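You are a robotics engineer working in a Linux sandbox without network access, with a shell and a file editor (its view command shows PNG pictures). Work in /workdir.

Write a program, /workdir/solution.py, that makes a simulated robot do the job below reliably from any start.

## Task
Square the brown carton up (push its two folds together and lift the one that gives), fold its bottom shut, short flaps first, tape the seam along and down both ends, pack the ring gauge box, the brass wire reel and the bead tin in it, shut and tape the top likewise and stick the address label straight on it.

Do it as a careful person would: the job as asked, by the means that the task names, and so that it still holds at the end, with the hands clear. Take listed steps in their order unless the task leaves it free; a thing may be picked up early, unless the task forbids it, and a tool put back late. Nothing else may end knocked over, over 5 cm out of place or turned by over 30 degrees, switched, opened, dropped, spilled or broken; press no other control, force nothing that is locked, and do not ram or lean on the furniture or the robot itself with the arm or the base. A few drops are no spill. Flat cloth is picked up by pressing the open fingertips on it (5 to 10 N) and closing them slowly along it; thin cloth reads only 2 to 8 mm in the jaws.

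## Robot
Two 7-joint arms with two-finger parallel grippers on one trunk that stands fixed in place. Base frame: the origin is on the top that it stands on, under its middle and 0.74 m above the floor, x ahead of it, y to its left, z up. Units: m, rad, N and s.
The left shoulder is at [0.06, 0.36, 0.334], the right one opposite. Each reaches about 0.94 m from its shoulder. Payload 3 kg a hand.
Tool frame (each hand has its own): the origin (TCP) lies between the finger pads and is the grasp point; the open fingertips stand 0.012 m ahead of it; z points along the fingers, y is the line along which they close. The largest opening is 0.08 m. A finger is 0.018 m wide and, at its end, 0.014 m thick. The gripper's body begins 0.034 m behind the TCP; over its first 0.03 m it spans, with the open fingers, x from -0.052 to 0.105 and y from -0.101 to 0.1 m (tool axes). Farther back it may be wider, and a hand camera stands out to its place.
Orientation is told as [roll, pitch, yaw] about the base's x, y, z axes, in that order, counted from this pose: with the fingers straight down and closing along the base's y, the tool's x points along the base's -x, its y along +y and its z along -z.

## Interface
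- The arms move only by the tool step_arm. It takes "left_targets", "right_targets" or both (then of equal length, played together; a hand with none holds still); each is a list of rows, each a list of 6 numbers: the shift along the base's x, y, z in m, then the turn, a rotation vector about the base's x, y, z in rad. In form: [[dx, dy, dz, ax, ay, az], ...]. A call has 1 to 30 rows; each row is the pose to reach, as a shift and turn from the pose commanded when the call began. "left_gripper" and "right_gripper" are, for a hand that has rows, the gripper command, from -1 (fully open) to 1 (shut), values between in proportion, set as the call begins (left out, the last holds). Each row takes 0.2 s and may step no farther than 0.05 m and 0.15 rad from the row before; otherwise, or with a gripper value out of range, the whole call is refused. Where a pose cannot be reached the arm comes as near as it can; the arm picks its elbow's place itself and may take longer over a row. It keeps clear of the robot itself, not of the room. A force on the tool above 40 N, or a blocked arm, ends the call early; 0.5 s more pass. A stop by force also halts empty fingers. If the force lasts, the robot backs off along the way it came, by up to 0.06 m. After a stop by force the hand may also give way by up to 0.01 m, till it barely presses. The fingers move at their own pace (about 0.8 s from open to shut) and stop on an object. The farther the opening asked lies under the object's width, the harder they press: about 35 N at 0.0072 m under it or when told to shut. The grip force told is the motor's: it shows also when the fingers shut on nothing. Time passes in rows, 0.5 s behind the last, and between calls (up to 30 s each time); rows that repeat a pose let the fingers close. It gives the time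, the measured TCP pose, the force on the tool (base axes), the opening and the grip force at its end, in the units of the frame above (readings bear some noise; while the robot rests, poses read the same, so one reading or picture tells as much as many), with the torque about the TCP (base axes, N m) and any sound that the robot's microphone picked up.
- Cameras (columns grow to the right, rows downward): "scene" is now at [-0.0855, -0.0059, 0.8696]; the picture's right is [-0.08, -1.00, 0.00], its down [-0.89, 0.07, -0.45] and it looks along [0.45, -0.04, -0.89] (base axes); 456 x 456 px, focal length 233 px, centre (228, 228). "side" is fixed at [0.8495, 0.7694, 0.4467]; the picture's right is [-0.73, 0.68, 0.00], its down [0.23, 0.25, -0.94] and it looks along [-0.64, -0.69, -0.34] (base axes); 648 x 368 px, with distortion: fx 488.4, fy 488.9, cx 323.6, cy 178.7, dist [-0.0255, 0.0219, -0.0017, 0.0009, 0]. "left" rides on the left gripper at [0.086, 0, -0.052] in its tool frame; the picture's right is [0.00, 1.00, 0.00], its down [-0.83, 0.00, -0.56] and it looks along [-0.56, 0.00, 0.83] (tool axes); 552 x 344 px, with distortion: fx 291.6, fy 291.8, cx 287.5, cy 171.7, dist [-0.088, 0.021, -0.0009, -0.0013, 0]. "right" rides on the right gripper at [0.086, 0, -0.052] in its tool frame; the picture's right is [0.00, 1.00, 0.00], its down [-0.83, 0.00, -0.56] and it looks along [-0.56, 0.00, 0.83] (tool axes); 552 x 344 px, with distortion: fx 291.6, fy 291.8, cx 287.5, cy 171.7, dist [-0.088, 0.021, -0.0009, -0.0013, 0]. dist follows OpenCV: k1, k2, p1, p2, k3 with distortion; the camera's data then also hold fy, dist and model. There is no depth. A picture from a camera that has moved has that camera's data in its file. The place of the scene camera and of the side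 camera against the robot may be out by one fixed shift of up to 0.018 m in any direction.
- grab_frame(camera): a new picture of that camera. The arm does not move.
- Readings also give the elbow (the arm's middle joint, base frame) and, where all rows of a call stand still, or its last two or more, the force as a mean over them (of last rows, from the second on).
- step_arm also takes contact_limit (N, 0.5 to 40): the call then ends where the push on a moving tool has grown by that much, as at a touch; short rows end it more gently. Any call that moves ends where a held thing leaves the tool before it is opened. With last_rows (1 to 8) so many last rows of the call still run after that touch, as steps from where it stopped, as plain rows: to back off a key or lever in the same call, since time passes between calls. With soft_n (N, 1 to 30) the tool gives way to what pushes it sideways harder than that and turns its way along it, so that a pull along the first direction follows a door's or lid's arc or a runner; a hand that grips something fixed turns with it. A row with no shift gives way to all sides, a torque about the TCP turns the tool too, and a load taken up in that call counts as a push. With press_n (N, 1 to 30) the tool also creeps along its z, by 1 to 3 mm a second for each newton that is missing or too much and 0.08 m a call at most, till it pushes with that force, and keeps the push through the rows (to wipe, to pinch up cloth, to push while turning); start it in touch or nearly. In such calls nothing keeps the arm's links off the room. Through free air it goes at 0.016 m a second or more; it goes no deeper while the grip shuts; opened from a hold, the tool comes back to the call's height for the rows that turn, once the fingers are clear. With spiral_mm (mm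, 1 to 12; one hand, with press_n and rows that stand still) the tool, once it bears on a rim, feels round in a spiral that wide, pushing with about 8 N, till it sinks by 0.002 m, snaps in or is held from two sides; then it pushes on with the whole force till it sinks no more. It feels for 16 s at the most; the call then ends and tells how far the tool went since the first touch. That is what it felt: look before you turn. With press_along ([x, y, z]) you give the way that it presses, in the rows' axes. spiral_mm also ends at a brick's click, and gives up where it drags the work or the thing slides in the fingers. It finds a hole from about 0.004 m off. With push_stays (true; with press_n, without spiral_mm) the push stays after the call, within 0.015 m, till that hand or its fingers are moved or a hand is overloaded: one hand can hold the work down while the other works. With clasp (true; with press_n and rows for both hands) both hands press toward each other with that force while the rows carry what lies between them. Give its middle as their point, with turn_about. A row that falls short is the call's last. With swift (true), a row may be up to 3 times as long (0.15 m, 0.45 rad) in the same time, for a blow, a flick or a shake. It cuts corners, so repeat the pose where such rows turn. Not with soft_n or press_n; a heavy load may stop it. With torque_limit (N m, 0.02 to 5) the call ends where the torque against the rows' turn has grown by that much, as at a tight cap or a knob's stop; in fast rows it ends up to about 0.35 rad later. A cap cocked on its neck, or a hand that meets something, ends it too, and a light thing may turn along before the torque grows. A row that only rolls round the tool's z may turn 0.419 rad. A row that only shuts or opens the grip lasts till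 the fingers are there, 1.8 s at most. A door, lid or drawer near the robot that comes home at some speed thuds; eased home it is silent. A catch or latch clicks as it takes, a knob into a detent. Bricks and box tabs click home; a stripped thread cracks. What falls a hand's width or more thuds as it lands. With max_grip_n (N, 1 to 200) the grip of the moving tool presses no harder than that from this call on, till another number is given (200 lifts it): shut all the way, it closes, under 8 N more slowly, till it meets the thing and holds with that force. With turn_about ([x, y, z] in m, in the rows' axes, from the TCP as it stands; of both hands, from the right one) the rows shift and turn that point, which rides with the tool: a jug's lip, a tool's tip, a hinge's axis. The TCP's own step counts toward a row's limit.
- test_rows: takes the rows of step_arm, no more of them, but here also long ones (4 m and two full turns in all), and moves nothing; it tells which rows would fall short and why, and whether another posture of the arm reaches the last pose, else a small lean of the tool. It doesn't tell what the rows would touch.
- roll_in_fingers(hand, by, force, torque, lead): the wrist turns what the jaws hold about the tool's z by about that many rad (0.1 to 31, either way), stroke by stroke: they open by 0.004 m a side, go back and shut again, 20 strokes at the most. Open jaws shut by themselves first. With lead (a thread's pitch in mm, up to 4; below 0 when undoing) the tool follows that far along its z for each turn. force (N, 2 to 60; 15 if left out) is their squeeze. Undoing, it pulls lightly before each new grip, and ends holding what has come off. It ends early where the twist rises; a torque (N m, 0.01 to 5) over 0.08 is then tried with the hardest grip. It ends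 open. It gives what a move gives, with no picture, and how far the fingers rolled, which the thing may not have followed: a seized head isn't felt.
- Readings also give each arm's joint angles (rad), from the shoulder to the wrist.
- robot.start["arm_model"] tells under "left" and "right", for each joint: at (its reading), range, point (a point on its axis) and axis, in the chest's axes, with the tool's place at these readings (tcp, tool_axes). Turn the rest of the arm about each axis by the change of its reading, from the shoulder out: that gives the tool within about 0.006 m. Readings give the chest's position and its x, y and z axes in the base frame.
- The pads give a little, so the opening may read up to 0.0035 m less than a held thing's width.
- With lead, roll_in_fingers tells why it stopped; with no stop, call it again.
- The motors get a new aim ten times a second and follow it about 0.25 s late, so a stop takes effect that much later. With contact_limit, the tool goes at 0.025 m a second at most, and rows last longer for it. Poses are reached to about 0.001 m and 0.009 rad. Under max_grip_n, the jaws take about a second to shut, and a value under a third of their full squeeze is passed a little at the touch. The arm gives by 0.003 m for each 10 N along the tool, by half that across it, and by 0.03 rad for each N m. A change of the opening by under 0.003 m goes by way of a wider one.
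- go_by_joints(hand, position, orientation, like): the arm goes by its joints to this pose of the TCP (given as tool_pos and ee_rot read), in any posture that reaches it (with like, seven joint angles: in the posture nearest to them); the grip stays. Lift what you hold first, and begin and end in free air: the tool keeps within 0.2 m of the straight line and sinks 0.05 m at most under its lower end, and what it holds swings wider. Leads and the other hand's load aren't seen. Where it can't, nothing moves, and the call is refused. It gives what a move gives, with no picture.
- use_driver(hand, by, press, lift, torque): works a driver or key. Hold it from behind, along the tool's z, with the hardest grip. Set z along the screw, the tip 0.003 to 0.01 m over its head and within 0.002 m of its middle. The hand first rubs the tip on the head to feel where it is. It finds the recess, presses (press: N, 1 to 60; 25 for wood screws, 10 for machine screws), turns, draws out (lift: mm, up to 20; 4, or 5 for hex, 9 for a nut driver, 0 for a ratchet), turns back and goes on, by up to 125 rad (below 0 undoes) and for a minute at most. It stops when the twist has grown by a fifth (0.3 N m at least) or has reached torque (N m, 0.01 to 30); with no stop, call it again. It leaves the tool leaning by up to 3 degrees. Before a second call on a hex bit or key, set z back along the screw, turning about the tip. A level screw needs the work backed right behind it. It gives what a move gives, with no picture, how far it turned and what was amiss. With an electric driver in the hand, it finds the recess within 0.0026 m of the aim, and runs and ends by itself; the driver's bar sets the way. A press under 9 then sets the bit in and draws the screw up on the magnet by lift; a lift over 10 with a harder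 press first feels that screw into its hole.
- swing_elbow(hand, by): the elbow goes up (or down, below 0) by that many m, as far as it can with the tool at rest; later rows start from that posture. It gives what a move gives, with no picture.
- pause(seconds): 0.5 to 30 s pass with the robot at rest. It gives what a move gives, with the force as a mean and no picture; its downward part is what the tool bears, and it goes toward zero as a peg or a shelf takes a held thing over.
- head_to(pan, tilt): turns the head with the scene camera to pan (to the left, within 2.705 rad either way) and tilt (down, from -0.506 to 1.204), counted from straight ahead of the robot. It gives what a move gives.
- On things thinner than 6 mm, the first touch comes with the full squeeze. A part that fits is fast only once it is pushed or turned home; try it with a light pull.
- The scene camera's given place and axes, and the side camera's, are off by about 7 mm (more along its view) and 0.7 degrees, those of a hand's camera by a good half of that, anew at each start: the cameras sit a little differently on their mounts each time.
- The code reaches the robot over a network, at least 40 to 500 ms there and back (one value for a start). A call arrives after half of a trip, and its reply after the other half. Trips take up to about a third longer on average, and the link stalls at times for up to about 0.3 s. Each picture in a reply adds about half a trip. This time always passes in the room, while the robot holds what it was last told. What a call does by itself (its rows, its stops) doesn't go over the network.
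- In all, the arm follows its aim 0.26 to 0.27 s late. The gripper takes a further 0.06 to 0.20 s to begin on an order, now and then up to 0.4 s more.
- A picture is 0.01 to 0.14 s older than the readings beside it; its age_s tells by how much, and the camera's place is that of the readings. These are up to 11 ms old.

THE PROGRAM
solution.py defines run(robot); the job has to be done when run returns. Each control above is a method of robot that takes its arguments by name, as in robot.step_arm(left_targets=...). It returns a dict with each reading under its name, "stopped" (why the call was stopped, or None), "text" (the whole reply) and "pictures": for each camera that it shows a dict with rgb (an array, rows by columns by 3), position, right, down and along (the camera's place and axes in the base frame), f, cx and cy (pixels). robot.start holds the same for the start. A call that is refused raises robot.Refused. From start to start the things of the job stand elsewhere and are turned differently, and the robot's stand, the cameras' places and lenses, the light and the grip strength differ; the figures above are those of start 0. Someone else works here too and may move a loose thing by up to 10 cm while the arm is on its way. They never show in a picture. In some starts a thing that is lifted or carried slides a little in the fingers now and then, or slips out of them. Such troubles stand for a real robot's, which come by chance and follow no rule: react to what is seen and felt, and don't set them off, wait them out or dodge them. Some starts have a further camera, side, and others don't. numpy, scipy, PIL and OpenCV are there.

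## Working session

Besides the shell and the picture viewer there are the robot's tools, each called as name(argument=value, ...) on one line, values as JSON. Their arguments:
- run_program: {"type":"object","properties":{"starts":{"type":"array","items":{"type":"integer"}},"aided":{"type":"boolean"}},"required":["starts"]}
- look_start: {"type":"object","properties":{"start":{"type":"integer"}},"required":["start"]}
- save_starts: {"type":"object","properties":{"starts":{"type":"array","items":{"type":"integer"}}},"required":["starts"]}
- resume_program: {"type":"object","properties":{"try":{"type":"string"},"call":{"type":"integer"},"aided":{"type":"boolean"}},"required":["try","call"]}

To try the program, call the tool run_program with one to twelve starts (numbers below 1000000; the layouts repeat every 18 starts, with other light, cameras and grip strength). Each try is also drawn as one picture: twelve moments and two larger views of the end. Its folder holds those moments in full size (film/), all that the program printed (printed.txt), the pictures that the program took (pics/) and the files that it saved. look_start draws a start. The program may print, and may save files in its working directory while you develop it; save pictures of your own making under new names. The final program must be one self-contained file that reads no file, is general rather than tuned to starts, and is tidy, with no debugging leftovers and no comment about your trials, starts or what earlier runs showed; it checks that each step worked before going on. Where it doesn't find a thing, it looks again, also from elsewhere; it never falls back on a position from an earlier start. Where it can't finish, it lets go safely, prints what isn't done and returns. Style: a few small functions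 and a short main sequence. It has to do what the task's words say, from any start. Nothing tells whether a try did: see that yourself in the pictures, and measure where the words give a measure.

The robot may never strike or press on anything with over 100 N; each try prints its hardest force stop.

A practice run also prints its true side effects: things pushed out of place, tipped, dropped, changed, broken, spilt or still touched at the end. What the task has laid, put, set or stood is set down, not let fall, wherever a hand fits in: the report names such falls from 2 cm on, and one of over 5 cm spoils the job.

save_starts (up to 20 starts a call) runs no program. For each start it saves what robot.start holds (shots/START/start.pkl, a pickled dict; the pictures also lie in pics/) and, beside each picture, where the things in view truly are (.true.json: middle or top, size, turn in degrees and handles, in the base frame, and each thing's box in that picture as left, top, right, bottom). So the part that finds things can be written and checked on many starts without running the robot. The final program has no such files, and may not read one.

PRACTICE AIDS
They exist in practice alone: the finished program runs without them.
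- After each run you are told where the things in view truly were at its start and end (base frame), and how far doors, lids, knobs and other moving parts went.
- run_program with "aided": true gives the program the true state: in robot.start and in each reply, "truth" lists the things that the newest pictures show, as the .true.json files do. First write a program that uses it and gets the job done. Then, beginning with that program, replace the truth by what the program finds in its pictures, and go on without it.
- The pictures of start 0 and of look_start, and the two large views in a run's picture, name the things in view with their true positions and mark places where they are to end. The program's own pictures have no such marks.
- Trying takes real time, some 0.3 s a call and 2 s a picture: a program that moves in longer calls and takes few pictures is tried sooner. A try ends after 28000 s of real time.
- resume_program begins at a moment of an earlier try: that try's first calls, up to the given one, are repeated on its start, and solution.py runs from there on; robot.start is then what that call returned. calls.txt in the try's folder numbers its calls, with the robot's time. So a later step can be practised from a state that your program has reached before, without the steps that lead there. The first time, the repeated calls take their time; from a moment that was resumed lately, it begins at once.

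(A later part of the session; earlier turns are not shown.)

```bash
cd /workdir; cat src/27_room.py src/30_square.py src/40_shut.py
```

```text
# ---------------------------------------------------------------- making room

def fingertips(points, turns, pitches=(0,)):
    return [at(x, y, z + 0.011) @ rz(turn) @ tool(pitch=pitch) for (x, y, z), turn, pitch in product(points, turns, pitches)]


# The poses, in a thing's frame, by which a hand may slide it, best first, and the opening of the fingers.
HANDLES = {
    'flat carton': (fingertips(product((0, 0.04, -0.04), (0.03, -0.04), [0.012]), [90]), OPEN),
    'shut carton': (fingertips([(0, 0, UPRIGHT)], range(0, 360, 90)), OPEN),
    'tape gun': (fingertips([(0.105, -0.0534, 0.031)], range(0, 360, 15), [30]), 0.035),
    'tray': (fingertips(product(*[(0, 0.005, -0.005, 0.015, -0.015, 0.035, -0.035)] * 2, [-0.007]), range(0, 360, 90), (8, -8)), 0.055),
    'leaflet': ([BOARD @ at(-0.18, -0.195, -0.001) @ rx(90) @ DOWN], 0.04),
}


def feeder(rig):
    """The label and its feeder as obstacles."""
    label = rig.things.get('address label')
    return [] if label is None else [(label @ at(x, 0, -0.04), (length, width, 0.085), 0) for x, length, width in ((0, 0.114, 0.076), (-0.026, 0.115, 0.118))]


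def best_handle(rig, hand, name, goal):
    handles, opening = HANDLES[name]
    items = [(rig.things[item], ITEMS[item], 0) for item in ITEMS if item in rig.things]
    fixed = FIXED_PARTS + feeder(rig)

    def merit(handle):
        start, end = rig.things[name] @ handle, goal @ handle
        room = min(*[clearance(pose, opening, fixed) for pose in (start, end)], 0.03)
        return room + min(ease(hand, start), ease(hand, end)) + 3 * sum(min(clearance(start, opening, [item]), 0.007) for item in items)
    return max(handles, key=merit)


def slide(rig, hand, name, goal):
    """Slides a thing over the table, pressing on it or, if it is the leaflet, pinching it."""
    rig.park(*SIDE)
    for _ in range(5):
        looker = 'left' if rig.things.get(name, goal)[1, 3] > 0 else 'right'
        thing = look_at(rig, looker, name, 0.4)
        rig.homes.setdefault(name, (hand, thing))
        if name == 'tray':
            find_items(rig, rig.view(looker))
        rig.park(looker)
        if name in ('tray', 'shut carton'):
            goal = goal @ rz(90 * round((heading(thing) - heading(goal)) / 90))
        distance, angle = apart(thing, goal)
        if distance < 0.012 and angle < 4:
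            return thing
        handle = best_handle(rig, hand, name, goal)
        start, end = thing @ handle, goal @ handle
        rig.go(hand, eased(hand, backed(start, 0.05), 0, 0.13), backed(start, 0.06), backed(start, 0.025), grip=HANDLES[name][1])
        rig.go(hand, start, step=0.005)
        if name == 'leaflet':
            require(rig.grip(hand, 0) > 0.0003, 'the leaflet is not in the fingers')
            rig.go(hand, end, step=0.015, swing=3)
            rig.grip(hand, 0.03)
        else:
            # A thing under the fingertips turns only while it slides, so a short way takes a detour.
            halfway = eased(hand, wound((unwound(hand, start) + unwound(hand, end)) / 2), np.clip(0.0025 * angle - distance / 2, 0, 0.04) * (name != 'tray'), 0)
            rig.go(hand, *[None] * 6, halfway, end, step=0.012, swing=3, press_n=16, press_along=[0, 0, -1])
        rig.go(hand, backed(end, 0.05), eased(hand, backed(end, 0.05), 0, 0.13))
        rig.park(hand)
        rig.things[name] = goal
    raise Trouble(f'the {name} does not slide to its place')


def settle(rig, edge):
    """Chooses where the carton is to stand and to lie, and gives where things that are in the way there are to go."""
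    if edge is None:
        rig.left, rig.right = 'right', 'left'
        rig.spot, rig.bed = at(0.52, -0.09) @ rz(200), at(0.51, -0.14) @ rz(185)
        rig.last_place = at(0.28, -0.22) @ rz(200)
        label = rig.things['address label'] if 'address label' in rig.things else look_at(rig, 'left', 'address label', 0.4)
        return {'leaflet': at(0.6, -0.76) @ rz(180), 'tape gun': at(0.34, -0.56, 0.029) @ rz(230),
                'tray': label @ at(0.142, -0.073, -0.063) @ rz(-3)}
    rig.spot = at(min(0.288, edge[0, 3] - 0.089), 0.135) @ rz(-12)
    rig.bed = at(min(0.278, edge[0, 3] - 0.054), 0.135) @ rz(-12)
    return {}


def make_room(rig):
    """The hand on the gun's side will tape; if it is the right one, the carton's front has to face the robot."""
    gun = rig.things['tape gun'] if 'tape gun' in rig.things else look_at(rig, 'left', 'tape gun', 0.4)
    edge, score = fit(rig.views, edge_model(), at(0.38), (0.2, 0, 0, 50, 0), 3000)
    require(gun[1, 3] < 0 or score > 0.3, "the table's edge is not to be seen")
    for name, goal in settle(rig, edge if gun[1, 3] > 0 else None).items():
        slide(rig, 'right', name, goal)


def put_back(rig):
    """Slides what was moved to make room back to its place, and first the carton out of its way."""
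    if rig.last_place is not None:
        rig.things.setdefault('shut carton', rig.box)
        slide(rig, rig.right, 'shut carton', rig.last_place)
    for name, (hand, home) in list(rig.homes.items()):
        if 'carton' not in name:
            slide(rig, hand, name, home)


# ---------------------------------------------------------------- squaring up
# The carton's frame lies on the table under the middle of its walls, with y along its long walls.
# While it lies, x points to the flaps by which it will be stood up.

NOTCH = 0.05


def against_left_fold(rig, shear):
    across = LONG / 2 + WIDE * cos(shear) + CARD * sin(shear) + 0.014
    return rig.box @ tool(0, across, max(0.018, WIDE * sin(shear) + 0.011 - shear / 8000), pitch=rig.either(27, 7), yaw=rig.either(0, 180))


def astride_left_fold(rig, shear):
    """One finger pushes the fold, the other keeps the wall above from tipping up."""
    lean = np.interp(shear, [90, 135], [18, 2])
    depth = NOTCH * sin(lean)
    across = LONG / 2 + WIDE * cos(shear) + CARD * sin(shear) - depth * min(sin(lean), cos(shear) / sin(shear))
    height = 2 * CARD + WIDE * sin(shear) - depth - np.interp(shear, [70, 88, 115, 135], [0, 0.006, 0.004, 0])
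    return rig.box @ tool(0, across, height, roll=-lean, pitch=rig.either(25, 7)) @ at(0.009, -NOTCH / 2, -0.012) @ rz(rig.either(0, 180))


def against_right_fold(rig, shear):
    """Shut fingers as a stop; as the wall comes up, the hand draws back and its body takes over."""
    across = min(-CARD * sin(shear), 0.056 * cos(shear) / sin(shear) - 0.046) - LONG / 2
    return rig.box @ tool(0, across - 0.009, 0.0143, yaw=90)


def come_down(rig, left, right, opening):
    """Sets the hands down just outside these poses at the two folds."""
    left, right = shifted(rig.box, left, y=0.012), shifted(rig.box, right, y=-0.012)
    rig.move([raised(left, 0.12)], [raised(right, 0.15)], grip={rig.left: opening, rig.right: 0})
    rig.posture(rig.left, raised(left, 0.12), 'left fold')
    rig.posture(rig.right, raised(right, 0.15), 'right fold')
    rig.move([raised(left, 0.015)], [raised(right, 0.015)])
    rig.move([raised(left, 0.006)], [raised(right, 0.006)], step=0.004, contact_limit=8)
    rig.move([left], [right], step=0.001, contact_limit=6)
    require(apart(rig.pose(rig.right), right)[0] < 0.006, 'the fingers do not come down beside the folds')


def follow_folds(rig, at_left_fold, shears):
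    rig.move([at_left_fold(rig, shear) for shear in shears], [against_right_fold(rig, shear) for shear in shears])


def give_way(rig):
    """Pushes the folds of the flat carton together and lifts the left one, which then gives."""
    left, right = against_left_fold(rig, FLAT.shear), against_right_fold(rig, FLAT.shear)
    come_down(rig, left, right, 0)
    rig.move([None] * 12, [None], clasp=True, press_n=20)
    rig.box = rig.box @ at(y=place(inv(rig.box) @ (rig.pose(rig.left) + rig.pose(rig.right) - left - right))[1] / 2)
    for shears, force in ((range(2, 15, 2), 20), (range(14, 27, 2), 10)):
        path = [against_left_fold(rig, shear) for shear in shears]
        offset = at(*(place(rig.aim(rig.left)) - place(path[0]))[:2])
        rig.move([offset @ pose for pose in path], [None], clasp=True, press_n=force)
    follow_folds(rig, against_left_fold, [*range(29, 72, 3), *[72] * 12, *range(67, 21, -5)])
    rig.move(*[[shifted(rig.box, rig.pose(hand), 0, 0.01 * side, 0.1)] for hand, side in ((rig.left, 1), (rig.right, -1))])


def push_open(rig, first):
    """Opens the walls well past square, so that they spring back to square."""
    come_down(rig, astride_left_fold(rig, first), against_right_fold(rig, first), NOTCH)
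    follow_folds(rig, astride_left_fold, range(first, 96, 3))
    rig.go(rig.right, rig.box @ tool(0.03, -0.185, 0.07, yaw=90), rig.box @ tool(0.16, -0.25, 0.22, yaw=60))
    rig.go(rig.left, *[astride_left_fold(rig, shear) for shear in range(98, 138, 3)], None)
    rig.call('pause', seconds=15)
    rig.go(rig.left, *[raised(astride_left_fold(rig, shear), 0.008) for shear in range(131, 82, -3)])
    rig.go(rig.left, raised(rig.pose(rig.left), 0.06))
    rig.park(*SIDE)


def square_up(rig):
    shear = FLAT.shear if rig.stages == [FLAT] else look_at_carton(rig).shear
    rig.stages = [Lying(shear) for shear in (FLAT.shear, 15, 30, 45, 60, 70, 80, 90)]
    if shear < 30:
        rig.box = slide(rig, rig.right, 'flat carton', rig.bed)
        give_way(rig)
    if shear < 90:
        push_open(rig, max(shear, 28) - 7)
    require(look_at_carton(rig).shear == 90, 'the walls do not stand square')


def stand_up(rig):
    """Takes the lying carton by its upper long flap and stands it on its other end."""
    stage = look_at_carton(rig)
    if isinstance(stage, Standing):
        return
    rim = UPRIGHT if stage.taped else UPSIDE_DOWN
    grip, ready = [at(x, -0.05, z) @ rz(-10) @ tool(pitch=pitch, yaw=90)
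                   for x, z, pitch in ((FLAP_TIP - 0.006, WIDE + 1.5 * CARD, 90), (FLAP_TIP + 0.04, WIDE + 0.07, rig.either(90, 45)))]
    start, end = rig.box @ grip, rig.spot @ at(WIDE / 2 + CARD, 0, rim - WALL / 2) @ ry(-90) @ grip
    rig.park(*SIDE)
    rig.go(rig.right, rig.box @ ready, grip=0.03)
    rig.posture(rig.right, rig.box @ ready, 'upper flap')
    rig.go(rig.right, backed(start, 0.04), start, step=0.015)
    require(rig.grip(rig.right, 0) > 0.0003, 'the upper flap is not in the fingers')
    rig.stages.append(Standing(rim, 0, 0, 0))
    path = [wound(unwound(rig.right, start) * (1 - part) + unwound(rig.right, end) * part) for part in np.linspace(0, 1, 10)]
    for pose, turned in zip(path, range(0, 91, 10)):
        pose[2, 3] = 0.025 + end[2, 3] * sin(turned) + start[2, 3] * cos(turned)
    rig.go(rig.right, *path, raised(end, 0.008), step=0.025, swing=5)
    rig.go(rig.right, raised(end, -0.004), step=0.002, contact_limit=3)
    rig.grip(rig.right, 0.03)
    rig.go(rig.right, backed(rig.pose(rig.right), 0.06))
    rig.park(*SIDE)
    rig.box = rig.spot
    require(isinstance(look_at_carton(rig), Standing), 'the carton does not stand')
# ---------------------------------------------------------------- shutting and taping
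# The frame of the standing carton lies on the table under its middle, with x forward and y along the seam.

ROLLER = 0.012
ON_GUN = tool(0.182, -0.0255, 0, pitch=25)
ON_ROLLER = at(0, -0.0067) @ ON_GUN
GUN_UPRIGHT = ry(-90) @ rx(180)
GUN_CARRIED = {'left': tool(0.55, 0.5, 0.22, pitch=25, yaw=-20), 'right': tool(0.55, -0.42, 0.36, roll=15, yaw=-60)}
GUN_TURNED = {'left': tool(0.5, 0.45, 0.33, pitch=25, yaw=-170), 'right': tool(0.6, -0.38, 0.38, roll=42, pitch=-56, yaw=36)}


def shifted(box, pose, x=0.0, y=0.0, z=0.0):
    """The pose, shifted along the carton's axes."""
    return at(*box[:3, :3] @ (x, y, z)) @ pose


def on_flap(outward, hinge, angle, lever, turn, opening=0.0):
    """The fingertips against the outside of a flap that is folded in by that angle."""
    along, normal = Z * cos(angle) - outward * sin(angle), outward * cos(angle) + Z * sin(angle)
    return touching(hinge + lever * along + CARD * normal, normal, turn, opening)


def fold_short_flaps(rig, box, rim):
    """Bends both short flaps in at once, past level, since they spring back."""
    def move(steps):
        rig.follow({hand: [box @ at(x, side * y, z) @ on_flap(side * Y, np.array([-0.017, side * LONG / 2, rim - CARD]), angle, 0.035, tool(roll=-38 * side, pitch=23))
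                           for angle, x, y, z in steps] for hand, side in SIDE.items()}, grip=0)

    box, ahead = box @ rz(rig.either(0, 180)), rig.either(0.08, 0)
    move([(0, ahead, 0.04, 0.06), (0, 0.75 * ahead, 0.03, 0), (0, 0, 0.012, 0)])
    move([(angle, 0, 0, 0) for angle in (*range(0, 126, 5), *[125] * 8, *range(115, 54, -15))] + [(55, ahead / 4, 0.02, 0.06), (55, ahead, 0.03, 0.09)])


def fold_long_flaps(rig, box, flaps):
    """Folds the front flap and the back flap down; the right hand stays on the seam."""
    def front(angle):
        pitch = np.interp(angle, [-70, 0], [rig.either(70, 32), 32])
        lever = np.interp(angle, [0, 45], [0.058, 0.052]) + 0.009 * np.clip(6 * cos(angle + pitch), -1, 1)
        return box @ on_flap(X, np.array([WIDE / 2, 0.055, rim]), angle, lever, tool(pitch=pitch, yaw=180), 0.05)

    def back(angle):
        crosswise = tool(roll=10, pitch=np.interp(angle, [25, 86], [12, 0]), yaw=90)
        return pushed @ on_flap(-X, np.array([-WIDE / 2, -0.082, rim]), angle, 0.06, crosswise, 0.016)

    rim, first = flaps.rim, min(flaps.front, 15) - 14
    pushed = box @ at(-0.004 * (rim == UPSIDE_DOWN))
    hold, aside = box @ tool(-0.036, 0, rim + 0.006, pitch=-6), box @ tool(-0.035, -0.07, rim + 0.1, pitch=-6)
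    outside = shifted(box, front(first), rig.either(0.06, 0.02))
    ready = raised(rig.either(outside, front(-14)), 0.08)
    down, up = ([raised(hold, 0.03), hold], [raised(hold, 0.03), aside]) if first < 0 else ([aside], [aside])
    rig.move([box @ tool(rig.either(0.24, 0.1), 0.25, rim + 0.2, pitch=25, yaw=rig.either(0, 180)), ready],
             [None, raised(hold, 0.1)], grip={rig.left: 0.05, rig.right: OPEN})
    rig.posture(rig.left, ready, 'front flap')
    rig.posture(rig.right, raised(hold, 0.1), 'short flaps')
    rig.move([raised(outside, 0.08), outside, front(first)], [None, *down], step=0.012)
    rig.go(rig.left, *[front(angle) for angle in np.arange(68, first, -4)[::-1]])
    rig.go(rig.right, *up, step=0.025)
    rig.go(rig.left, *[front(angle) for angle in range(72, 89, 4)])
    rig.go(rig.right, raised(back(-22), 0.05), grip=0.016)
    rig.posture(rig.right, raised(back(-22), 0.05), 'back flap')
    rig.press(rig.left, 22)
    seam = pushed @ touching((0, -0.082, rim + CARD + 0.002), Z, tool(roll=10, yaw=90))
    rig.go(rig.right, *[back(angle) for angle in range(-22, 87, 4)], seam, step=0.01)
    rig.press(rig.right, 20)
    rig.go(rig.left, shifted(box, rig.pose(rig.left), 0.03, 0.03, 0.08), box @ viewpoint(Z * rim, 0.3, roll=-38, pitch=rig.either(14, -6), yaw=-80), grip=OPEN)
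    stages = [flaps] if flaps.taped else [Standing(rim, *angles, 90) for angles in ((90, 90), (90, 47), (47, 90))]
    flaps = recognise(rig, [rig.view(rig.left)], stages, 0.03)
    require(flaps and flaps.front == flaps.back, 'the long flaps are not held down')


def take_gun(rig):
    rig.park(rig.left)
    grip = close_in(rig, rig.left, 'tape gun', 0.38, lambda gun: [eased(rig.left, gun @ ON_GUN, 0.08, 0.12), backed(gun @ ON_GUN, 0.06)], OPEN) @ ON_GUN
    rig.go(rig.left, grip, step=0.015)
    require(0.012 < rig.grip(rig.left, 0) < 0.03, 'the tape gun is not in the fingers')
    rig.held[rig.left] = 'tape gun'
    rig.taken.setdefault('tape gun', grip)
    rig.go(rig.left, eased(rig.left, grip, 0.01, 0.02), eased(rig.left, grip, 0.05, 0.1), GUN_CARRIED[rig.left])


def fetch_gun(rig):
    take_gun(rig)
    rig.posture(rig.left, GUN_CARRIED[rig.left], 'gun out')
    rig.go(rig.left, GUN_TURNED[rig.left])
    rig.posture(rig.left, GUN_TURNED[rig.left], 'taping')


def put_down(rig, hand):
    """Sets the held thing down where the hand took it."""
    grip = rig.taken[rig.held[hand]]
    rig.go(hand, eased(hand, grip, 0.05, 0.1), eased(hand, grip, 0.01, 0.03), raised(grip, 0.015))
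    rig.go(hand, raised(grip, -0.008), step=0.002, contact_limit=4)
    rig.grip(hand, min(rig.opening(hand) + 0.025, OPEN))
    del rig.held[hand]
    rig.go(hand, backed(grip, 0.05), eased(hand, grip, 0.08, 0.16))


def return_gun(rig):
    if rig.left not in rig.held:
        take_gun(rig)
    else:
        rig.go(rig.left, GUN_TURNED[rig.left], GUN_CARRIED[rig.left])
        rig.posture(rig.left, GUN_CARRIED[rig.left], 'gun back')
    put_down(rig, rig.left)
    rig.things['tape gun'] = rig.taken['tape gun'] @ inv(ON_GUN)


def tape_seam(rig, box, rim):
    """Rolls the gun up the left end, along the seam and down the right end, and cuts the tape there."""
    top = rim + 0.002
    level = top + ROLLER

    def gun(y, z, lean):
        return box @ at(0, y, z) @ rx(lean) @ GUN_UPRIGHT @ ON_ROLLER

    def roller():
        return place(inv(box) @ rig.aim(rig.left) @ inv(ON_ROLLER))[1:]

    def roll(points, toward, force=8, **options):
        along = box[:3, :3] @ toward
        rig.go(rig.left, *[gun(*point) for point in points], step=0.005, swing=2.5, press_n=force, press_along=along.tolist(), **options)
        return roller()

    def line(start, end):
        return np.linspace(start, end, 12)

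    rig.go(rig.left, gun(0.2, top + 0.02, -10), gun(0.175, top - 0.04, -42), gun(0.145, top - 0.058, -48))
    require(not rig.go(rig.left, gun(0.1, top - 0.058, -48), step=0.002, contact_limit=3), 'the roller does not meet the carton')
    y, z = roller()
    near, far = y - ROLLER + 0.002, y - ROLLER - LONG - 2 * CARD
    roll([(y, z, -48)] * 12 + [(y, top - 0.002, -48)], -Y, 9)
    rig.go(rig.left, *[gun(near + 0.013 * cos(a), top + 0.015 * sin(a), min(a / 6 - 48, -36)) for a in range(10, 111, 20)], step=0.004)
    y, z = roll([(near - 0.005, level + 0.002, -36)] * 6, -Z)
    roll(line((y, z, -36), (0.045, z, -15)), -Z, push_stays=True)
    hold_back_flap(rig, box, top)
    y, z = roller()
    y, z = roll(line((y, z, -15), (-0.03, z, 20)), -Z)
    roll(line((y, z, 20), (far + 0.003, z, 62)), -Z)
    rig.go(rig.left, *[gun(far - 0.015 * sin(a), top + 0.013 * cos(a), 61 + a / 10) for a in range(10, 111, 20)], step=0.004)
    y, z = roller()
    y, z = roll([(y, z, 73)] * 15 + [(y, top - 0.064, 73)], Y, 9)
    roll([*line((y, z, 73), (y, z, 45)), *line((y, z, 45), (y - 0.016, z, 25))], Y, 6)
    rig.go(rig.left, gun(-0.16, z, 25), step=0.01)
    rig.go(rig.left, gun(-0.17, top + 0.05, 25), shifted(box, gun(-0.1, top + 0.06, 10), 0.12), shifted(box, gun(0.2, top + 0.04, 0), 0.1))
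    rig.go(rig.right, raised(rig.pose(rig.right), 0.04), box @ tool(0.05, -0.04, rim + 0.12), box @ tool(0.2, -0.25, rim + 0.15))


def hold_back_flap(rig, box, top):
    """Takes the right hand off the seam, out of the gun's way, and holds the carton down by its back flap."""
    hold = box @ touching((-0.066, -0.032, top + 0.005), Z, tool(pitch=-26))
    rig.go(rig.right, shifted(box, rig.pose(rig.right), 0, -0.02, 0.04), box @ tool(-0.02, -0.1, top + 0.06), grip=OPEN)
    rig.posture(rig.right, box @ tool(-0.02, -0.1, top + 0.06), 'beside the gun')
    rig.go(rig.right, box @ tool(-0.06, -0.07, top + 0.055, pitch=-14), raised(hold, 0.025), hold)
    rig.press(rig.right, 20)


def tape_shows(view, box, rim, side):
    """Whether the view shows tape, redder than the card beside it, down that end and along that half of the seam."""
    def redness(across, stretch):
        return np.median(view.tones(box, [(x, side * y, z) for x in across for y, z in np.linspace(*stretch, 5)])[:, :2].sum(axis=1))
    down = [[(LONG / 2 + CARD, rim - depth), (LONG / 2 + CARD, rim - depth - 0.012)] for depth in (0.012, 0.024, 0.036)]
    along = [[(y, rim), (y + 0.02, rim)] for y in (0, 0.02, 0.04, 0.06, 0.08)]
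    return all(redness((-0.01, 0, 0.01), stretch) - redness((-0.05, -0.04, 0.04, 0.05), stretch) > 0.13 for stretch in down + along)


def shut_and_tape(rig):
    flaps = look_at_carton(rig)
    rim = flaps.rim
    if flaps.front <= 0:
        rig.stages.append(flaps._replace(short=62))
        fold_short_flaps(rig, rig.box, rim)
        flaps = look_at_carton(rig)
        require(flaps.short > 0, 'the short flaps are not folded in')
    rig.stages += [Standing(rim, 47, 0, 85), Standing(rim, 47, 47, 85)]
    fold_long_flaps(rig, rig.box, flaps)
    require(attempt(rig, fetch_gun, [rig.left]), 'the tape gun is not in the hand')
    rig.stages = [Standing(rim, 47, 47, 85), Standing(rim, 90, 90, 90, True)]
    tape_seam(rig, rig.box, rim)
    require(attempt(rig, return_gun, [rig.left]), 'the tape gun is not back in its place')
    rig.park(*SIDE)
    require(look_at_carton(rig, roll=40).taped and all(tape_shows(rig.views[hand], rig.box, rim, side)
                                                      for hand, side in ((rig.left, 1), (rig.right, -1))),
            'the tape does not cover the seam and both ends')
```

```bash
cd /workdir; cat src/50_turn.py src/60_pack.py src/70_label.py src/90_main.py
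```

```text
# ---------------------------------------------------------------- turning over

def lay_down(rig):
    """Clasps the upside-down carton by its ends and lays it on its back wall."""
    def hands(frame, half_span):
        return [frame @ at(0.058, side * half_span, 0.138) @ ry(rig.either(110, 50)) @ tool(roll=-rig.either(20, 25) * side, yaw=-90 * side)
                for side in (1, -1)]

    def move(frames, half_span, **options):
        return rig.move(*zip(*[hands(frame, half_span) for frame in frames]), **options)

    def turned(angle, x, z):
        return rig.bed @ at(x, 0, z) @ ry(-angle) @ at(z=WALL / 2 - UPSIDE_DOWN)

    if isinstance(look_at_carton(rig), Lying):
        return
    box, lying, ahead = rig.box, turned(90, 0, WIDE / 2 + CARD), rig.either(0.12, 0)
    rig.park(*SIDE)
    move([box @ at(*rig.either((0.12, 0, 0.14), (-0.05, 0, 0.12)))], 0.17, grip=0.034)
    for hand, pose, purpose in zip((rig.left, rig.right), hands(box @ at(0.8 * ahead, 0, 0.04), 0.15), ('left end', 'right end')):
        rig.posture(hand, pose, purpose)
    move([box @ at(ahead / 2), box], 0.135, step=0.02)
    move([box], 0.126)
    rig.stages.append(Lying(90, True))
    rig.move([None] * 8, [None], clasp=True, press_n=10)
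    half_span = np.linalg.norm(place(rig.aim(rig.left)) - place(rig.aim(rig.right))) / 2
    turning = [turned(angle, ahead / 4, 0.15) for angle in (10, 30, 50, 70, 90)]
    move([raised(box, 0.02), *turning, raised(lying, 0.009)], half_span, clasp=True, press_n=10, step=0.02, swing=5)
    move([raised(lying, 0.001)], half_span, step=0.002)
    move([lying], 0.14)
    move([turned(90, 0.08, 0.19)], 0.16)
    rig.park(*SIDE)
    rig.box = rig.bed
    require(isinstance(look_at_carton(rig), Lying), 'the carton does not lie on its side')


def splay_front_flap(rig):
    """Holds the carton by its back flap and bends the front flap far out, so that a hand fits in."""
    def inside(angle):
        pitch = np.interp(angle, [-120, -60, 0], [35, 10, 5])
        along, normal = Z * cos(angle) - X * sin(angle), -X * cos(angle) - Z * sin(angle)
        return box @ touching(np.array([WIDE / 2, 0.045, UPRIGHT]) + 0.058 * along, normal, tool(pitch=pitch, yaw=180), 0.04)

    if look_at_carton(rig).front < 0:
        return
    box = rig.box
    grip = box @ tool(-WIDE / 2 - CARD / 2, -0.05, UPRIGHT + FLAP - 0.006, roll=10, yaw=90)
    rig.park(*SIDE)
    rig.go(rig.right, backed(grip, 0.08), grip=0.03)
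    rig.go(rig.right, grip, step=0.015)
    require(rig.grip(rig.right, 0) > 0.0003, 'the back flap is not in the fingers')
    rig.press(rig.right, 15)
    rig.stages.append(Standing(UPRIGHT, SPLAY, 0, 0))
    rig.go(rig.left, shifted(box, inside(10), rig.either(0.08, 0), 0.08, 0.12), raised(inside(10), 0.05), grip=0.04)
    rig.posture(rig.left, raised(inside(10), 0.05), 'splaying')
    rig.go(rig.left, *[inside(angle) for angle in range(10, -129, -6)], step=0.012)
    rig.call('pause', seconds=8)
    rig.go(rig.left, *[inside(angle) for angle in range(-120, -49, 10)], shifted(box, inside(-50), 0.04, 0.04, 0.1))
    rig.grip(rig.right, 0.03)
    rig.go(rig.right, backed(grip, 0.06))
    rig.park(*SIDE)
    require(look_at_carton(rig).front < 0, 'the front flap does not stay out')


# ---------------------------------------------------------------- packing
# The hand fits only into the carton's middle, so the box goes on the floor there and the round things on the box.

PLACES = {'ring gauge box': (0.033, 0.047, 19), 'brass wire reel': (0.0455, 0.057, 20), 'bead tin': (-0.0075, 0.059, 7)}


def grip_on(rig, name):
    """The best way to take a thing: clear of its neighbours, within reach, and leaned as it will be set down."""
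    item, (length, width, height) = rig.things[name], ITEMS[name]
    obstacles = FIXED_PARTS + feeder(rig) + [(rig.things[other], ITEMS[other], 0) for other in ITEMS if other != name and other in rig.things]
    obstacles.append((rig.box, (WIDE + 0.01, LONG + 0.01, 0.37), 0))
    turns = range(0, 360, 15) if length == width else [heading(item), heading(item) + 180]
    grips = [(at(*place(item)[:2], 0.004 + height) @ rz(turn) @ tool((width - length) * 0.3, pitch=pitch), pitch)
             for turn in turns for pitch in range(-4, 39, 6)]

    def merit(choice):
        pose, pitch = choice
        room = min(clearance(way, width + 0.016, obstacles) for way in (pose, backed(pose, 0.05)))
        return min(room, 0.012) + ease('right', pose) - abs(pitch - PLACES[name][2]) / 5e3
    return max(grips, key=merit)[0]


def see_items(rig):
    tray = rig.things['tray'] if 'tray' in rig.things else search(rig, 'right', 'tray')
    rig.go('right', over(place(tray), 0.4, 'right'), grip=OPEN)
    rig.posture('right', rig.pose('right'), 'picking')
    find_items(rig, rig.view('right'))


def pick(rig, name):
    width = ITEMS[name][1]
    for _ in range(5):
        see_items(rig)
        if name not in rig.things:
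            look_at(rig, 'right', name, 0.35)
        grip = grip_on(rig, name)
        if clearance(grip, width, feeder(rig)) < 0.004 and 'tray' not in rig.homes:
            slide(rig, 'left', 'tray', shifted(rig.things['address label'], rig.things['tray'], 0.04))
            continue
        rig.go('right', eased('right', backed(grip, 0.08), 0.04, 0.12), backed(grip, 0.08))
        if not stays(rig, 'right', name):
            continue
        grip = grip_on(rig, name)
        rig.go('right', backed(grip, 0.04), grip=width + 0.016)
        if rig.go('right', grip, step=0.004, contact_limit=5) and abs(rig.grip('right', 0) - width) < 0.006:
            rig.held['right'], rig.taken[name] = name, grip
            rig.go('right', backed(grip, 0.04), eased('right', backed(grip, 0.04), 0.05, 0.17))
            return
        rig.grip('right', width + 0.02)
        rig.go('right', backed(rig.pose('right'), 0.08))
    raise Trouble(f'the {name} is not in the fingers')


def in_carton(rig, name, height):
    """The right hand at that height over a thing's place in the carton; it just fits between the carton's ends."""
    x, _, pitch = PLACES[name]
    return rig.box @ at(x, -0.003, height) @ rx(-3) @ rz(180) @ tool(pitch=pitch)


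def stow(rig, name):
    height = PLACES[name][1]
    rig.go('right', in_carton(rig, name, 0.24), in_carton(rig, name, 0.17))
    require(rig.go('right', in_carton(rig, name, height + 0.02), step=0.005, contact_limit=6), 'the hand does not go into the carton')
    rig.go('right', in_carton(rig, name, height), step=0.002, contact_limit=3)
    rig.grip('right', ITEMS[name][1] + 0.014)
    del rig.held['right']
    rig.go('right', in_carton(rig, name, 0.17), step=0.02)


def is_packed(rig, name):
    rig.go('right', in_carton(rig, name, 0.24))
    return fit([rig.view('right')], MODELS[name][0], rig.box @ at(z=0.035), (0.06, 0.09, 0.016, 180, 0), 8000)[1] > FOUND


def pack(rig):
    look_at_carton(rig)
    rig.park('left')
    for name in ITEMS:
        if name not in rig.packed and not (name in rig.taken and is_packed(rig, name)):
            pick(rig, name)
            stow(rig, name)
            require(is_packed(rig, name), f'the {name} is not in the carton')
        rig.things.pop(name, None)
        rig.packed.add(name)
    rig.park(*SIDE)


# ---------------------------------------------------------------- the label
# Its frame lies in its middle, with x toward the end that stands out of the feeder.

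def on_label(rig, label, x, z):
    """The right hand, pinching the label's end."""
    return label @ tool(x, 0, z, pitch=50, yaw=90) @ ry(rig.either(45, 0))


def take_label(rig):
    label = close_in(rig, 'right', 'address label', 0.3, lambda seen: [on_label(rig, seen, rig.either(0.15, 0.08), 0.11), on_label(rig, seen, 0.09, 0.014)], 0.04)
    rig.go('right', on_label(rig, label, 0.049, 0.014), step=0.008)
    rig.grip('right', 0)
    rig.go('right', on_label(rig, label, 0.055, 0.03), on_label(rig, label, 0.075, 0.06), step=0.004)
    rig.go('right', on_label(rig, label, rig.either(0.12, 0.06), 0.16), step=0.02)


def stick_label(rig):
    """Lays the label on the front flap with the right hand and presses it on with the left, from its free end."""
    def finger(x, z):
        return goal @ touching((x, 0, z), Z, tool(pitch=-18, roll=-29 * side))

    side = SIDE[rig.left]
    goal = rig.box @ at(0.033, -0.02 * side, UPRIGHT) @ rz(-90 * side)
    aside = shifted(rig.box, finger(-0.045, 0.08), 0.03, 0.16 * side, 0.1)
    take_label(rig)
    rig.go('right', on_label(rig, goal, 0.05, 0.16), on_label(rig, goal, 0.016, 0.1), step=0.02, swing=5)
    rig.go('left', aside, grip=0)
    hanging = goal @ at(0.016, 0, 0.1) @ ry(-51) @ at(-0.055)
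    require(fit([rig.view('left')], label_model(False), hanging, (0.02, 0.02, 0.02, 15, 0), 4000)[1] > FOUND, 'the label is not in the fingers')
    rig.go('right', on_label(rig, goal, 0.016, 0.087), on_label(rig, goal, 0.032, 0.065), on_label(rig, goal, 0.042, 0.045), step=0.004)
    rig.go('left', shifted(rig.box, finger(-0.08, 0.06), 0.05), finger(-0.05, 0.025), finger(-0.045, 0.008), finger(-0.045, 0.003))
    rig.press('left', 10)
    rig.grip('right', 0.01)
    rig.go('right', on_label(rig, goal, 0.075, 0.04), step=0.003)
    rig.go('right', viewpoint(place(goal), 0.33, roll=47, pitch=rig.either(20, 0), yaw=heading(goal) + 90))
    for x in (-0.025, -0.005, 0.015, 0.032, 0.048):
        rig.go('left', raised(rig.pose('left'), 0.012), finger(x, 0.012), finger(x, 0.003))
        rig.press('left', 10)
    rig.go('left', aside)
    label, score = fit([rig.view('right')], label_model(False), goal, (0.04, 0.04, 0, 25, 0), 4000)
    rig.park(*SIDE)
    if score < FOUND or apart(label, goal)[1] > 6:
        print('the label does not lie straight on the carton')


# ---------------------------------------------------------------- the job

def let_go(rig, hands):
    """Sets down what the hands hold, draws them back and parks them."""
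    for hand in hands:
        if hand not in rig.held:
            rig.grip(hand, min(rig.opening(hand) + 0.016, OPEN))
        clear = backed(rig.pose(hand), 0.05)
        with suppress(Trouble):
            rig.go(hand, clear, raised(clear, max(0.3 - clear[2, 3], 0.03)), step=0.015)
    for hand in hands:
        if rig.held.get(hand) == 'tape gun':
            return_gun(rig)
        elif hand in rig.held:
            put_down(rig, hand)
        rig.park(hand)


def attempt(rig, step, hands=('right', 'left')):
    """Does a step; after a trouble the hands let go and the step starts again with a new look."""
    for _ in range(4):
        try:
            step(rig)
            return True
        except (Trouble, rig.robot.Refused) as trouble:
            print(f'{step.__name__}: {trouble}')
        for order in (hands, hands[::-1], hands):
            try:
                let_go(rig, order)
                break
            except (Trouble, rig.robot.Refused) as trouble:
                print(f'letting go: {trouble}')
    return False


STEPS = [survey, make_room, square_up, stand_up, shut_and_tape, lay_down, stand_up, splay_front_flap, pack, shut_and_tape, stick_label, put_back]


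def run(robot):
    rig = Rig(robot)
    for done, step in enumerate(STEPS):
        if not attempt(rig, step):
            print('not done:', ', '.join(step.__name__.replace('_', ' ') for step in STEPS[done:]))
            return
    print('the carton is packed, taped and labelled')
```

```bash
cd /workdir/dev; cat scen.py; cat t2.py; cat why.py
```

```text
"""scen.py LAYOUTS phases [-o] [-a] [=frozen] [spot=x,y,yaw] [bed=x,y,yaw] [lean=a]: checks (or optimises) the postures"""
from plan import *
EDGE={11:(.372,0),12:(.372,0),16:(.372,0),13:(.322,0),3:(.75,0),4:(.75,8),5:(.344,43)}
GUN={0:(0.0675,0.559,10),2:(0.062,0.641,-10),6:(0.016,0.56,10),11:(0.037,0.641,-9.5),12:(0.016,0.56,10),16:(0.037,0.641,-9.5),13:(-0.04,0.595,1),3:(0.283,-0.605,190),4:(0.289,-0.597,177),5:(-0.369,0.433,45)}
GUNPTS = np.array([(0, 0, 0, 1), (.04, -.03, 0, 1), (.105, -.053, 0, 1), (.2, -.026, 0, 1), (.28, -.026, 0, 1)]); GUNRAD = np.array([.02, .03, .056, .016, .016])
def record(k, phases, G=None, over={}):
    G = G or program(); at, rz = G['at'], G['rz']; f = Ideal(G); f.rig = rig = G['Rig'](f); T = layout(k); fr = lambda n: at(*T[n]['centre']) @ rz(T[n]['yaw'])
    G['Rig'].view = lambda s, h: None
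    if not hasattr(G['Rig'], 'p0'): G['Rig'].p0 = G['Rig'].posture
    def posture(s, h, pose, purpose): f.purpose = purpose; s.p0(h, pose, purpose)
    G['Rig'].posture = posture
    g = GUN.get(k, GUN[0]); known = {'tape gun': at(*g[:2], .029) @ rz(g[2]), 'address label': fr('address label') @ rz(-90), **{n: fr(n) for n in G['ITEMS']}}
    known['tray'] = at(*np.mean([known[n][:2, 3] for n in G['ITEMS']], axis=0), .012) @ rz(T['bead tin']['yaw']); c = T.get('brown carton', {'centre': [.25, .135], 'yaw': 90} if k != 3 else {'centre': [.096, -.185], 'yaw': -90})
    if k in (3, 4): known['tray'][:2, 3] = {3: (.058, .172), 4: (.088, .151)}[k]
    known['flat carton'] = at(*c['centre'][:2]) @ rz(c['yaw'] - 90)
    if k in (3, 4): known['leaflet'] = at(*T['carton leaflet']['centre'][:2]) @ rz(T['carton leaflet']['yaw'] - 90)
    rig.things = dict(known); f.rows[0]['things'] = dict(known)
    def glance(rig, view, name, reach=0):
        if name in G['ITEMS']: rig.things[name] = rig.things['tray'] @ np.linalg.inv(known['tray']) @ known[name]
        return True
    G.update(require=lambda c, m: None, glance=glance, fit=lambda v, m, guess, *a: (guess, 1.0), tape_shows=lambda *a: True); G.setdefault('is_packed0', G['is_packed']); G.setdefault('stow0', G['stow'])
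    G['is_packed'] = lambda rig, n: G['is_packed0'](rig, n) and rig.held.get('last') == n
    G['stow'] = lambda rig, n: (G['stow0'](rig, n), rig.held.update(last=n))
    G["recognise"] = lambda rig, v, st, *a: st[0] if st[0][1:3] == (90, 90) else st[-1]; G['attempt'] = lambda rig, f, *a: f(rig) or True
    d, yaw = EDGE.get(k, (.422, 0)); E = rz(yaw) @ at(d); aside = G['settle'](rig, None if k in (3, 4) else E); rig.views = []
    if 'tray' in aside: aside['tray'] = aside['tray'] @ rz(90 * round((G['heading'](known['tray']) - G['heading'](aside['tray'])) / 90))
    for n in list(aside):
        if n in over: aside[n] = at(*over[n][:2], known[n][2, 3]) @ rz(over[n][2])
    over = {n: v for n, v in over.items() if n not in aside}; G['settle'] = lambda *a: aside
    if not {'make', 'all'} & set(phases): rig.homes = {n: ('right', known[n]) for n in aside}; rig.things.update(aside); f.rows[0]['things'] = dict(rig.things)
    for n, v in over.items():
        if n in ('spot', 'bed'): setattr(rig, n, at(*v[:2]) @ rz(v[2]))
        elif n.isupper(): G[n] = v[0] if len(v) == 1 else v
        elif n == 'var': pass
        elif n == 'swap': rig.left, rig.right = ('right', 'left') if v[0] else ('left', 'right')
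        else: rig.things[n] = at(*v[:2], known[n][2, 3]) @ rz(v[2])
    if 'var' in over:
        V = np.diag([(1, 1, 1, 1), (1, -1, 1, 1), (-1, -1, 1, 1), (-1, 1, 1, 1)][int(over['var'][0])]); rig.spot, rig.bed = rig.spot @ V, rig.bed @ V; rig.left, rig.right = ('left', 'right') if rig.spot[1, 1] > 0 else ('right', 'left')
        pr = lambda P: P @ np.diag([1, np.sign(np.linalg.det(P)), 1, 1]); u0, p1, a0 = G['unwound'], G['Rig'].posture, G['apart']
        G['unwound'] = lambda h, P: u0(h, pr(P)); G['Rig'].posture = lambda s, h, P, n: p1(s, h, pr(P), n); G['apart'] = lambda a, b: a0(pr(a), pr(b))
    S, L, U, R = G['Standing'], G['Lying'], G['UPSIDE_DOWN'], G['UPRIGHT']
    first = {'square': G['FLAT'], 'stand': L(90), 'shut': S(U, 0, 0, 0), 'lay': S(U, 90, 90, 90, True), 'stand2': L(90, True), 'splay': S(R, 0, 0, 0), 'pack': S(R, G['SPLAY'], 0, 0), 'shut2': S(R, G['SPLAY'], 0, 0)}
    steps = G['STEPS']; steps = {x.__name__.split('_')[0] + ('2' if x in steps[:i] else ''): x for i, x in enumerate(steps)}
    def tape(rig, rim):
        b = rig.box; P = b @ at(0, .2, rim + .02) @ G['rx'](-10) @ G['GUN_UPRIGHT'] @ G['ON_ROLLER']; rig.held[rig.left] = 'tape gun'
        rig.posture(rig.right, b @ G['touching']((0, -.082, rim + .006), G['Z'], G['tool'](roll=10, yaw=90)), 'back flap'); rig.posture(rig.left, P, 'taping'); G['tape_seam'](rig, b, rim)
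    extra = {'tape': lambda r: tape(r, U), 'tape2': lambda r: tape(r, R), 'short': lambda r: G['fold_short_flaps'](r, r.box, U), 'short2': lambda r: G['fold_short_flaps'](r, r.box, R),
             'long': lambda r: G['fold_long_flaps'](r, r.box, S(U, 0, 0, 62)), 'long2': lambda r: G['fold_long_flaps'](r, r.box, S(R, G['SPLAY'], 0, 62))}
    first.update(tape=S(U, 90, 90, 90, True), long=S(U, 0, 0, 62), short=S(U, 0, 0, 0)); names = list(steps)[1:]; steps.update(extra)
    for p in (names if phases == ['all'] else phases):
        rig.stages = [first.get(p, S(R, 90, 90, 90, True))]; rig.box = rig.bed if len(rig.stages[0]) == 2 else rig.spot; steps[p](rig)
    feeder = known['address label'] @ at(-.026, 0, -.0375); LOW = np.r_[MOV, HAND]
    def env(r, h, C):
        def gap(frame, size, i=MOV): return boxgap(C[:, i], RAD[i], frame, size).min(1)
        st = set(r['stack']); g = [gap(E @ at(-1, 0, -.05), (2, 3, .1)), gap(feeder, (.12, .12, .075), MOV if 'take_label' in st else LOW)]
        g.append(gap(r['things']['tray'] @ at(z=.005), (.15, .15, .035)))
        if k in (3, 4):
            g.append(gap(E @ at(.5, 0, .5), (1, 3, 3), LOW)); g.append(gap(at(0, -1.5, .5), (3, 1, 3), LOW))
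            g.append(gap(r['things']['leaflet'] @ G['BOARD'] @ at(-.151), (.302, .42, .004), MOV if 'slide' in st and {'make_room', 'put_back'} & st else LOW))
        if r['held'].get(h) == 'tape gun' and 'tape_seam' in st:
            gp = (r['P'][h] @ np.linalg.inv(G['ON_GUN']) @ GUNPTS.T).T[:, :3]; u = [boxgap(gp, GUNRAD, feeder, (.12, .12, .075)).min(), gaps(gp, GUNRAD, POLE[:, :3], POLE[:, 3]).min()]
            u += [(np.hypot(*(gp[:, :2] - (.06, y)).T) - GUNRAD - .08).min() for y in (.36, -.36)] + [boxgap(gp, GUNRAD, E @ at(.5, 0, .5), (1, 3, 3)).min()] * (k in (3, 4)); g.append(0 * g[0] + min(u) + .01)
        for o in HANDS:
            if r['held'].get(o) == 'tape gun':
                gp = (r['P'][o] @ np.linalg.inv(G['ON_GUN']) @ GUNPTS.T).T[:, :3]; i = idx('l2', 'l3', 'l4', 'l5', 'l5b') if o == h else MOV; g.append(gaps(C[:, i], RAD[i], gp, GUNRAD).min((-1, -2)))
        if 'put_back' in st and 'shut carton' in r['things']: g.append(.01 + gap(r['things']['shut carton'] @ at(z=.05), (.16, .22, .105), LOW))
        if r['stages'] and {'pack', 'shut_and_tape'} & st:
            H = r['stages'][0].rim + (.075 if 'tape_seam' not in st else 0); g.append(.015 + gap(r['box'] @ at(z=H / 2), (.16, .22, H)))
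        r["why" + h] = np.array(g)[:, 0].argmin() if len(C) == 1 else -1
        return np.min(g, 0)
    return f, env
def overrides(): return {a.split('=')[0].replace('_', ' '): [float(x) for x in a.split('=')[1].split(',')] for a in sys.argv[1:] if '=' in a[1:]}
if __name__ == '__main__':
    ks = sys.argv[1].split(','); plans = []
    for k in ks:
        f, env = record(int(k), sys.argv[2].split(','), over=overrides()); plans.append(Plan(f.rows, f.posts, env, '-o' not in sys.argv))
    if '-o' in sys.argv:
        out = optimise(plans, start_free=True)
        for key, like in out.items(): print(*key, like.tolist())
        if '-w' in sys.argv:
            import re; s = open('/workdir/src/10_core.py').read(); P = program()['POSTURES']
            for (name, h), like in out.items():
                v = list(P[name]); v[f.rig.left != 'left'] = [float(x) + 0 for x in like]; s = re.sub(rf"    '{name}': \(.*", f"    '{name}': {tuple(v)},".replace('-0.0,', '0.0,'), s)
            open('/workdir/src/10_core.py', 'w').write(s)
    for k, p in zip(ks, plans): print(k, 'total %.1f' % p.report('-a' in sys.argv, k))
from scen import *
for k in map(int,sys.argv[1].split(',')):
    G=program(); g0=G['best_handle']
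    def g(rig,hand,n,goal):
        P=g0(rig,hand,n,goal); items=[(rig.things[i],G['ITEMS'][i],0) for i in G['ITEMS'] if i in rig.things] or G['FIXED_PARTS']
        for Q in (rig.things[n]@P, goal@P): print(k,n,G['unwound'](hand,Q).round(2), round(G['ease'](hand,Q),3), round(G['clearance'](Q,G['HANDLES'][n][1],G['FIXED_PARTS']),3), round(G['clearance'](Q,G['HANDLES'][n][1],items),3))
        return P
    G['best_handle']=g; record(k,sys.argv[2].split(','),G,overrides())
"""why.py K phases : which links come near the pole / the other base"""
from scen import *
f, env = record(int(sys.argv[1]), sys.argv[2].split(','), over=overrides()); p = Plan(f.rows, f.posts, env, True)
for st in sorted(p.S,key=lambda s:s.t0):
    C=st.C[st.i]; g=gaps(C[:,ALL],RAD[ALL],POLE[:,:3],POLE[:,3]); last=None
    for t in range(len(C)):
        if g[t].min()<.015:
            i,j=np.unravel_index(g[t].argmin(),g[t].shape)
            print(st.name,st.h,st.w[t],NAME[ALL][i],POLE[j,:3],'%.3f'%g[t].min(),f.G['unwound'](st.h,p.rows[st.t0+t]['P'][st.h]).round(2),st.Q[st.i,t].round(1))
    A=st.C[st.i]; B=p.other(st); g=gaps(A[:,ALL],RAD[ALL],B,RAD)
    for t in range(len(A)):
        if g[t].min()<.03:
            i,j=np.unravel_index(g[t].argmin(),g[t].shape)
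            print(st.name,st.h,st.w[t],NAME[ALL][i],NAME[j],'%.3f'%g[t].min(),f.G['unwound'](st.h,p.rows[st.t0+t]['P'][st.h]).round(2),st.Q[st.i,t].round(1))
```

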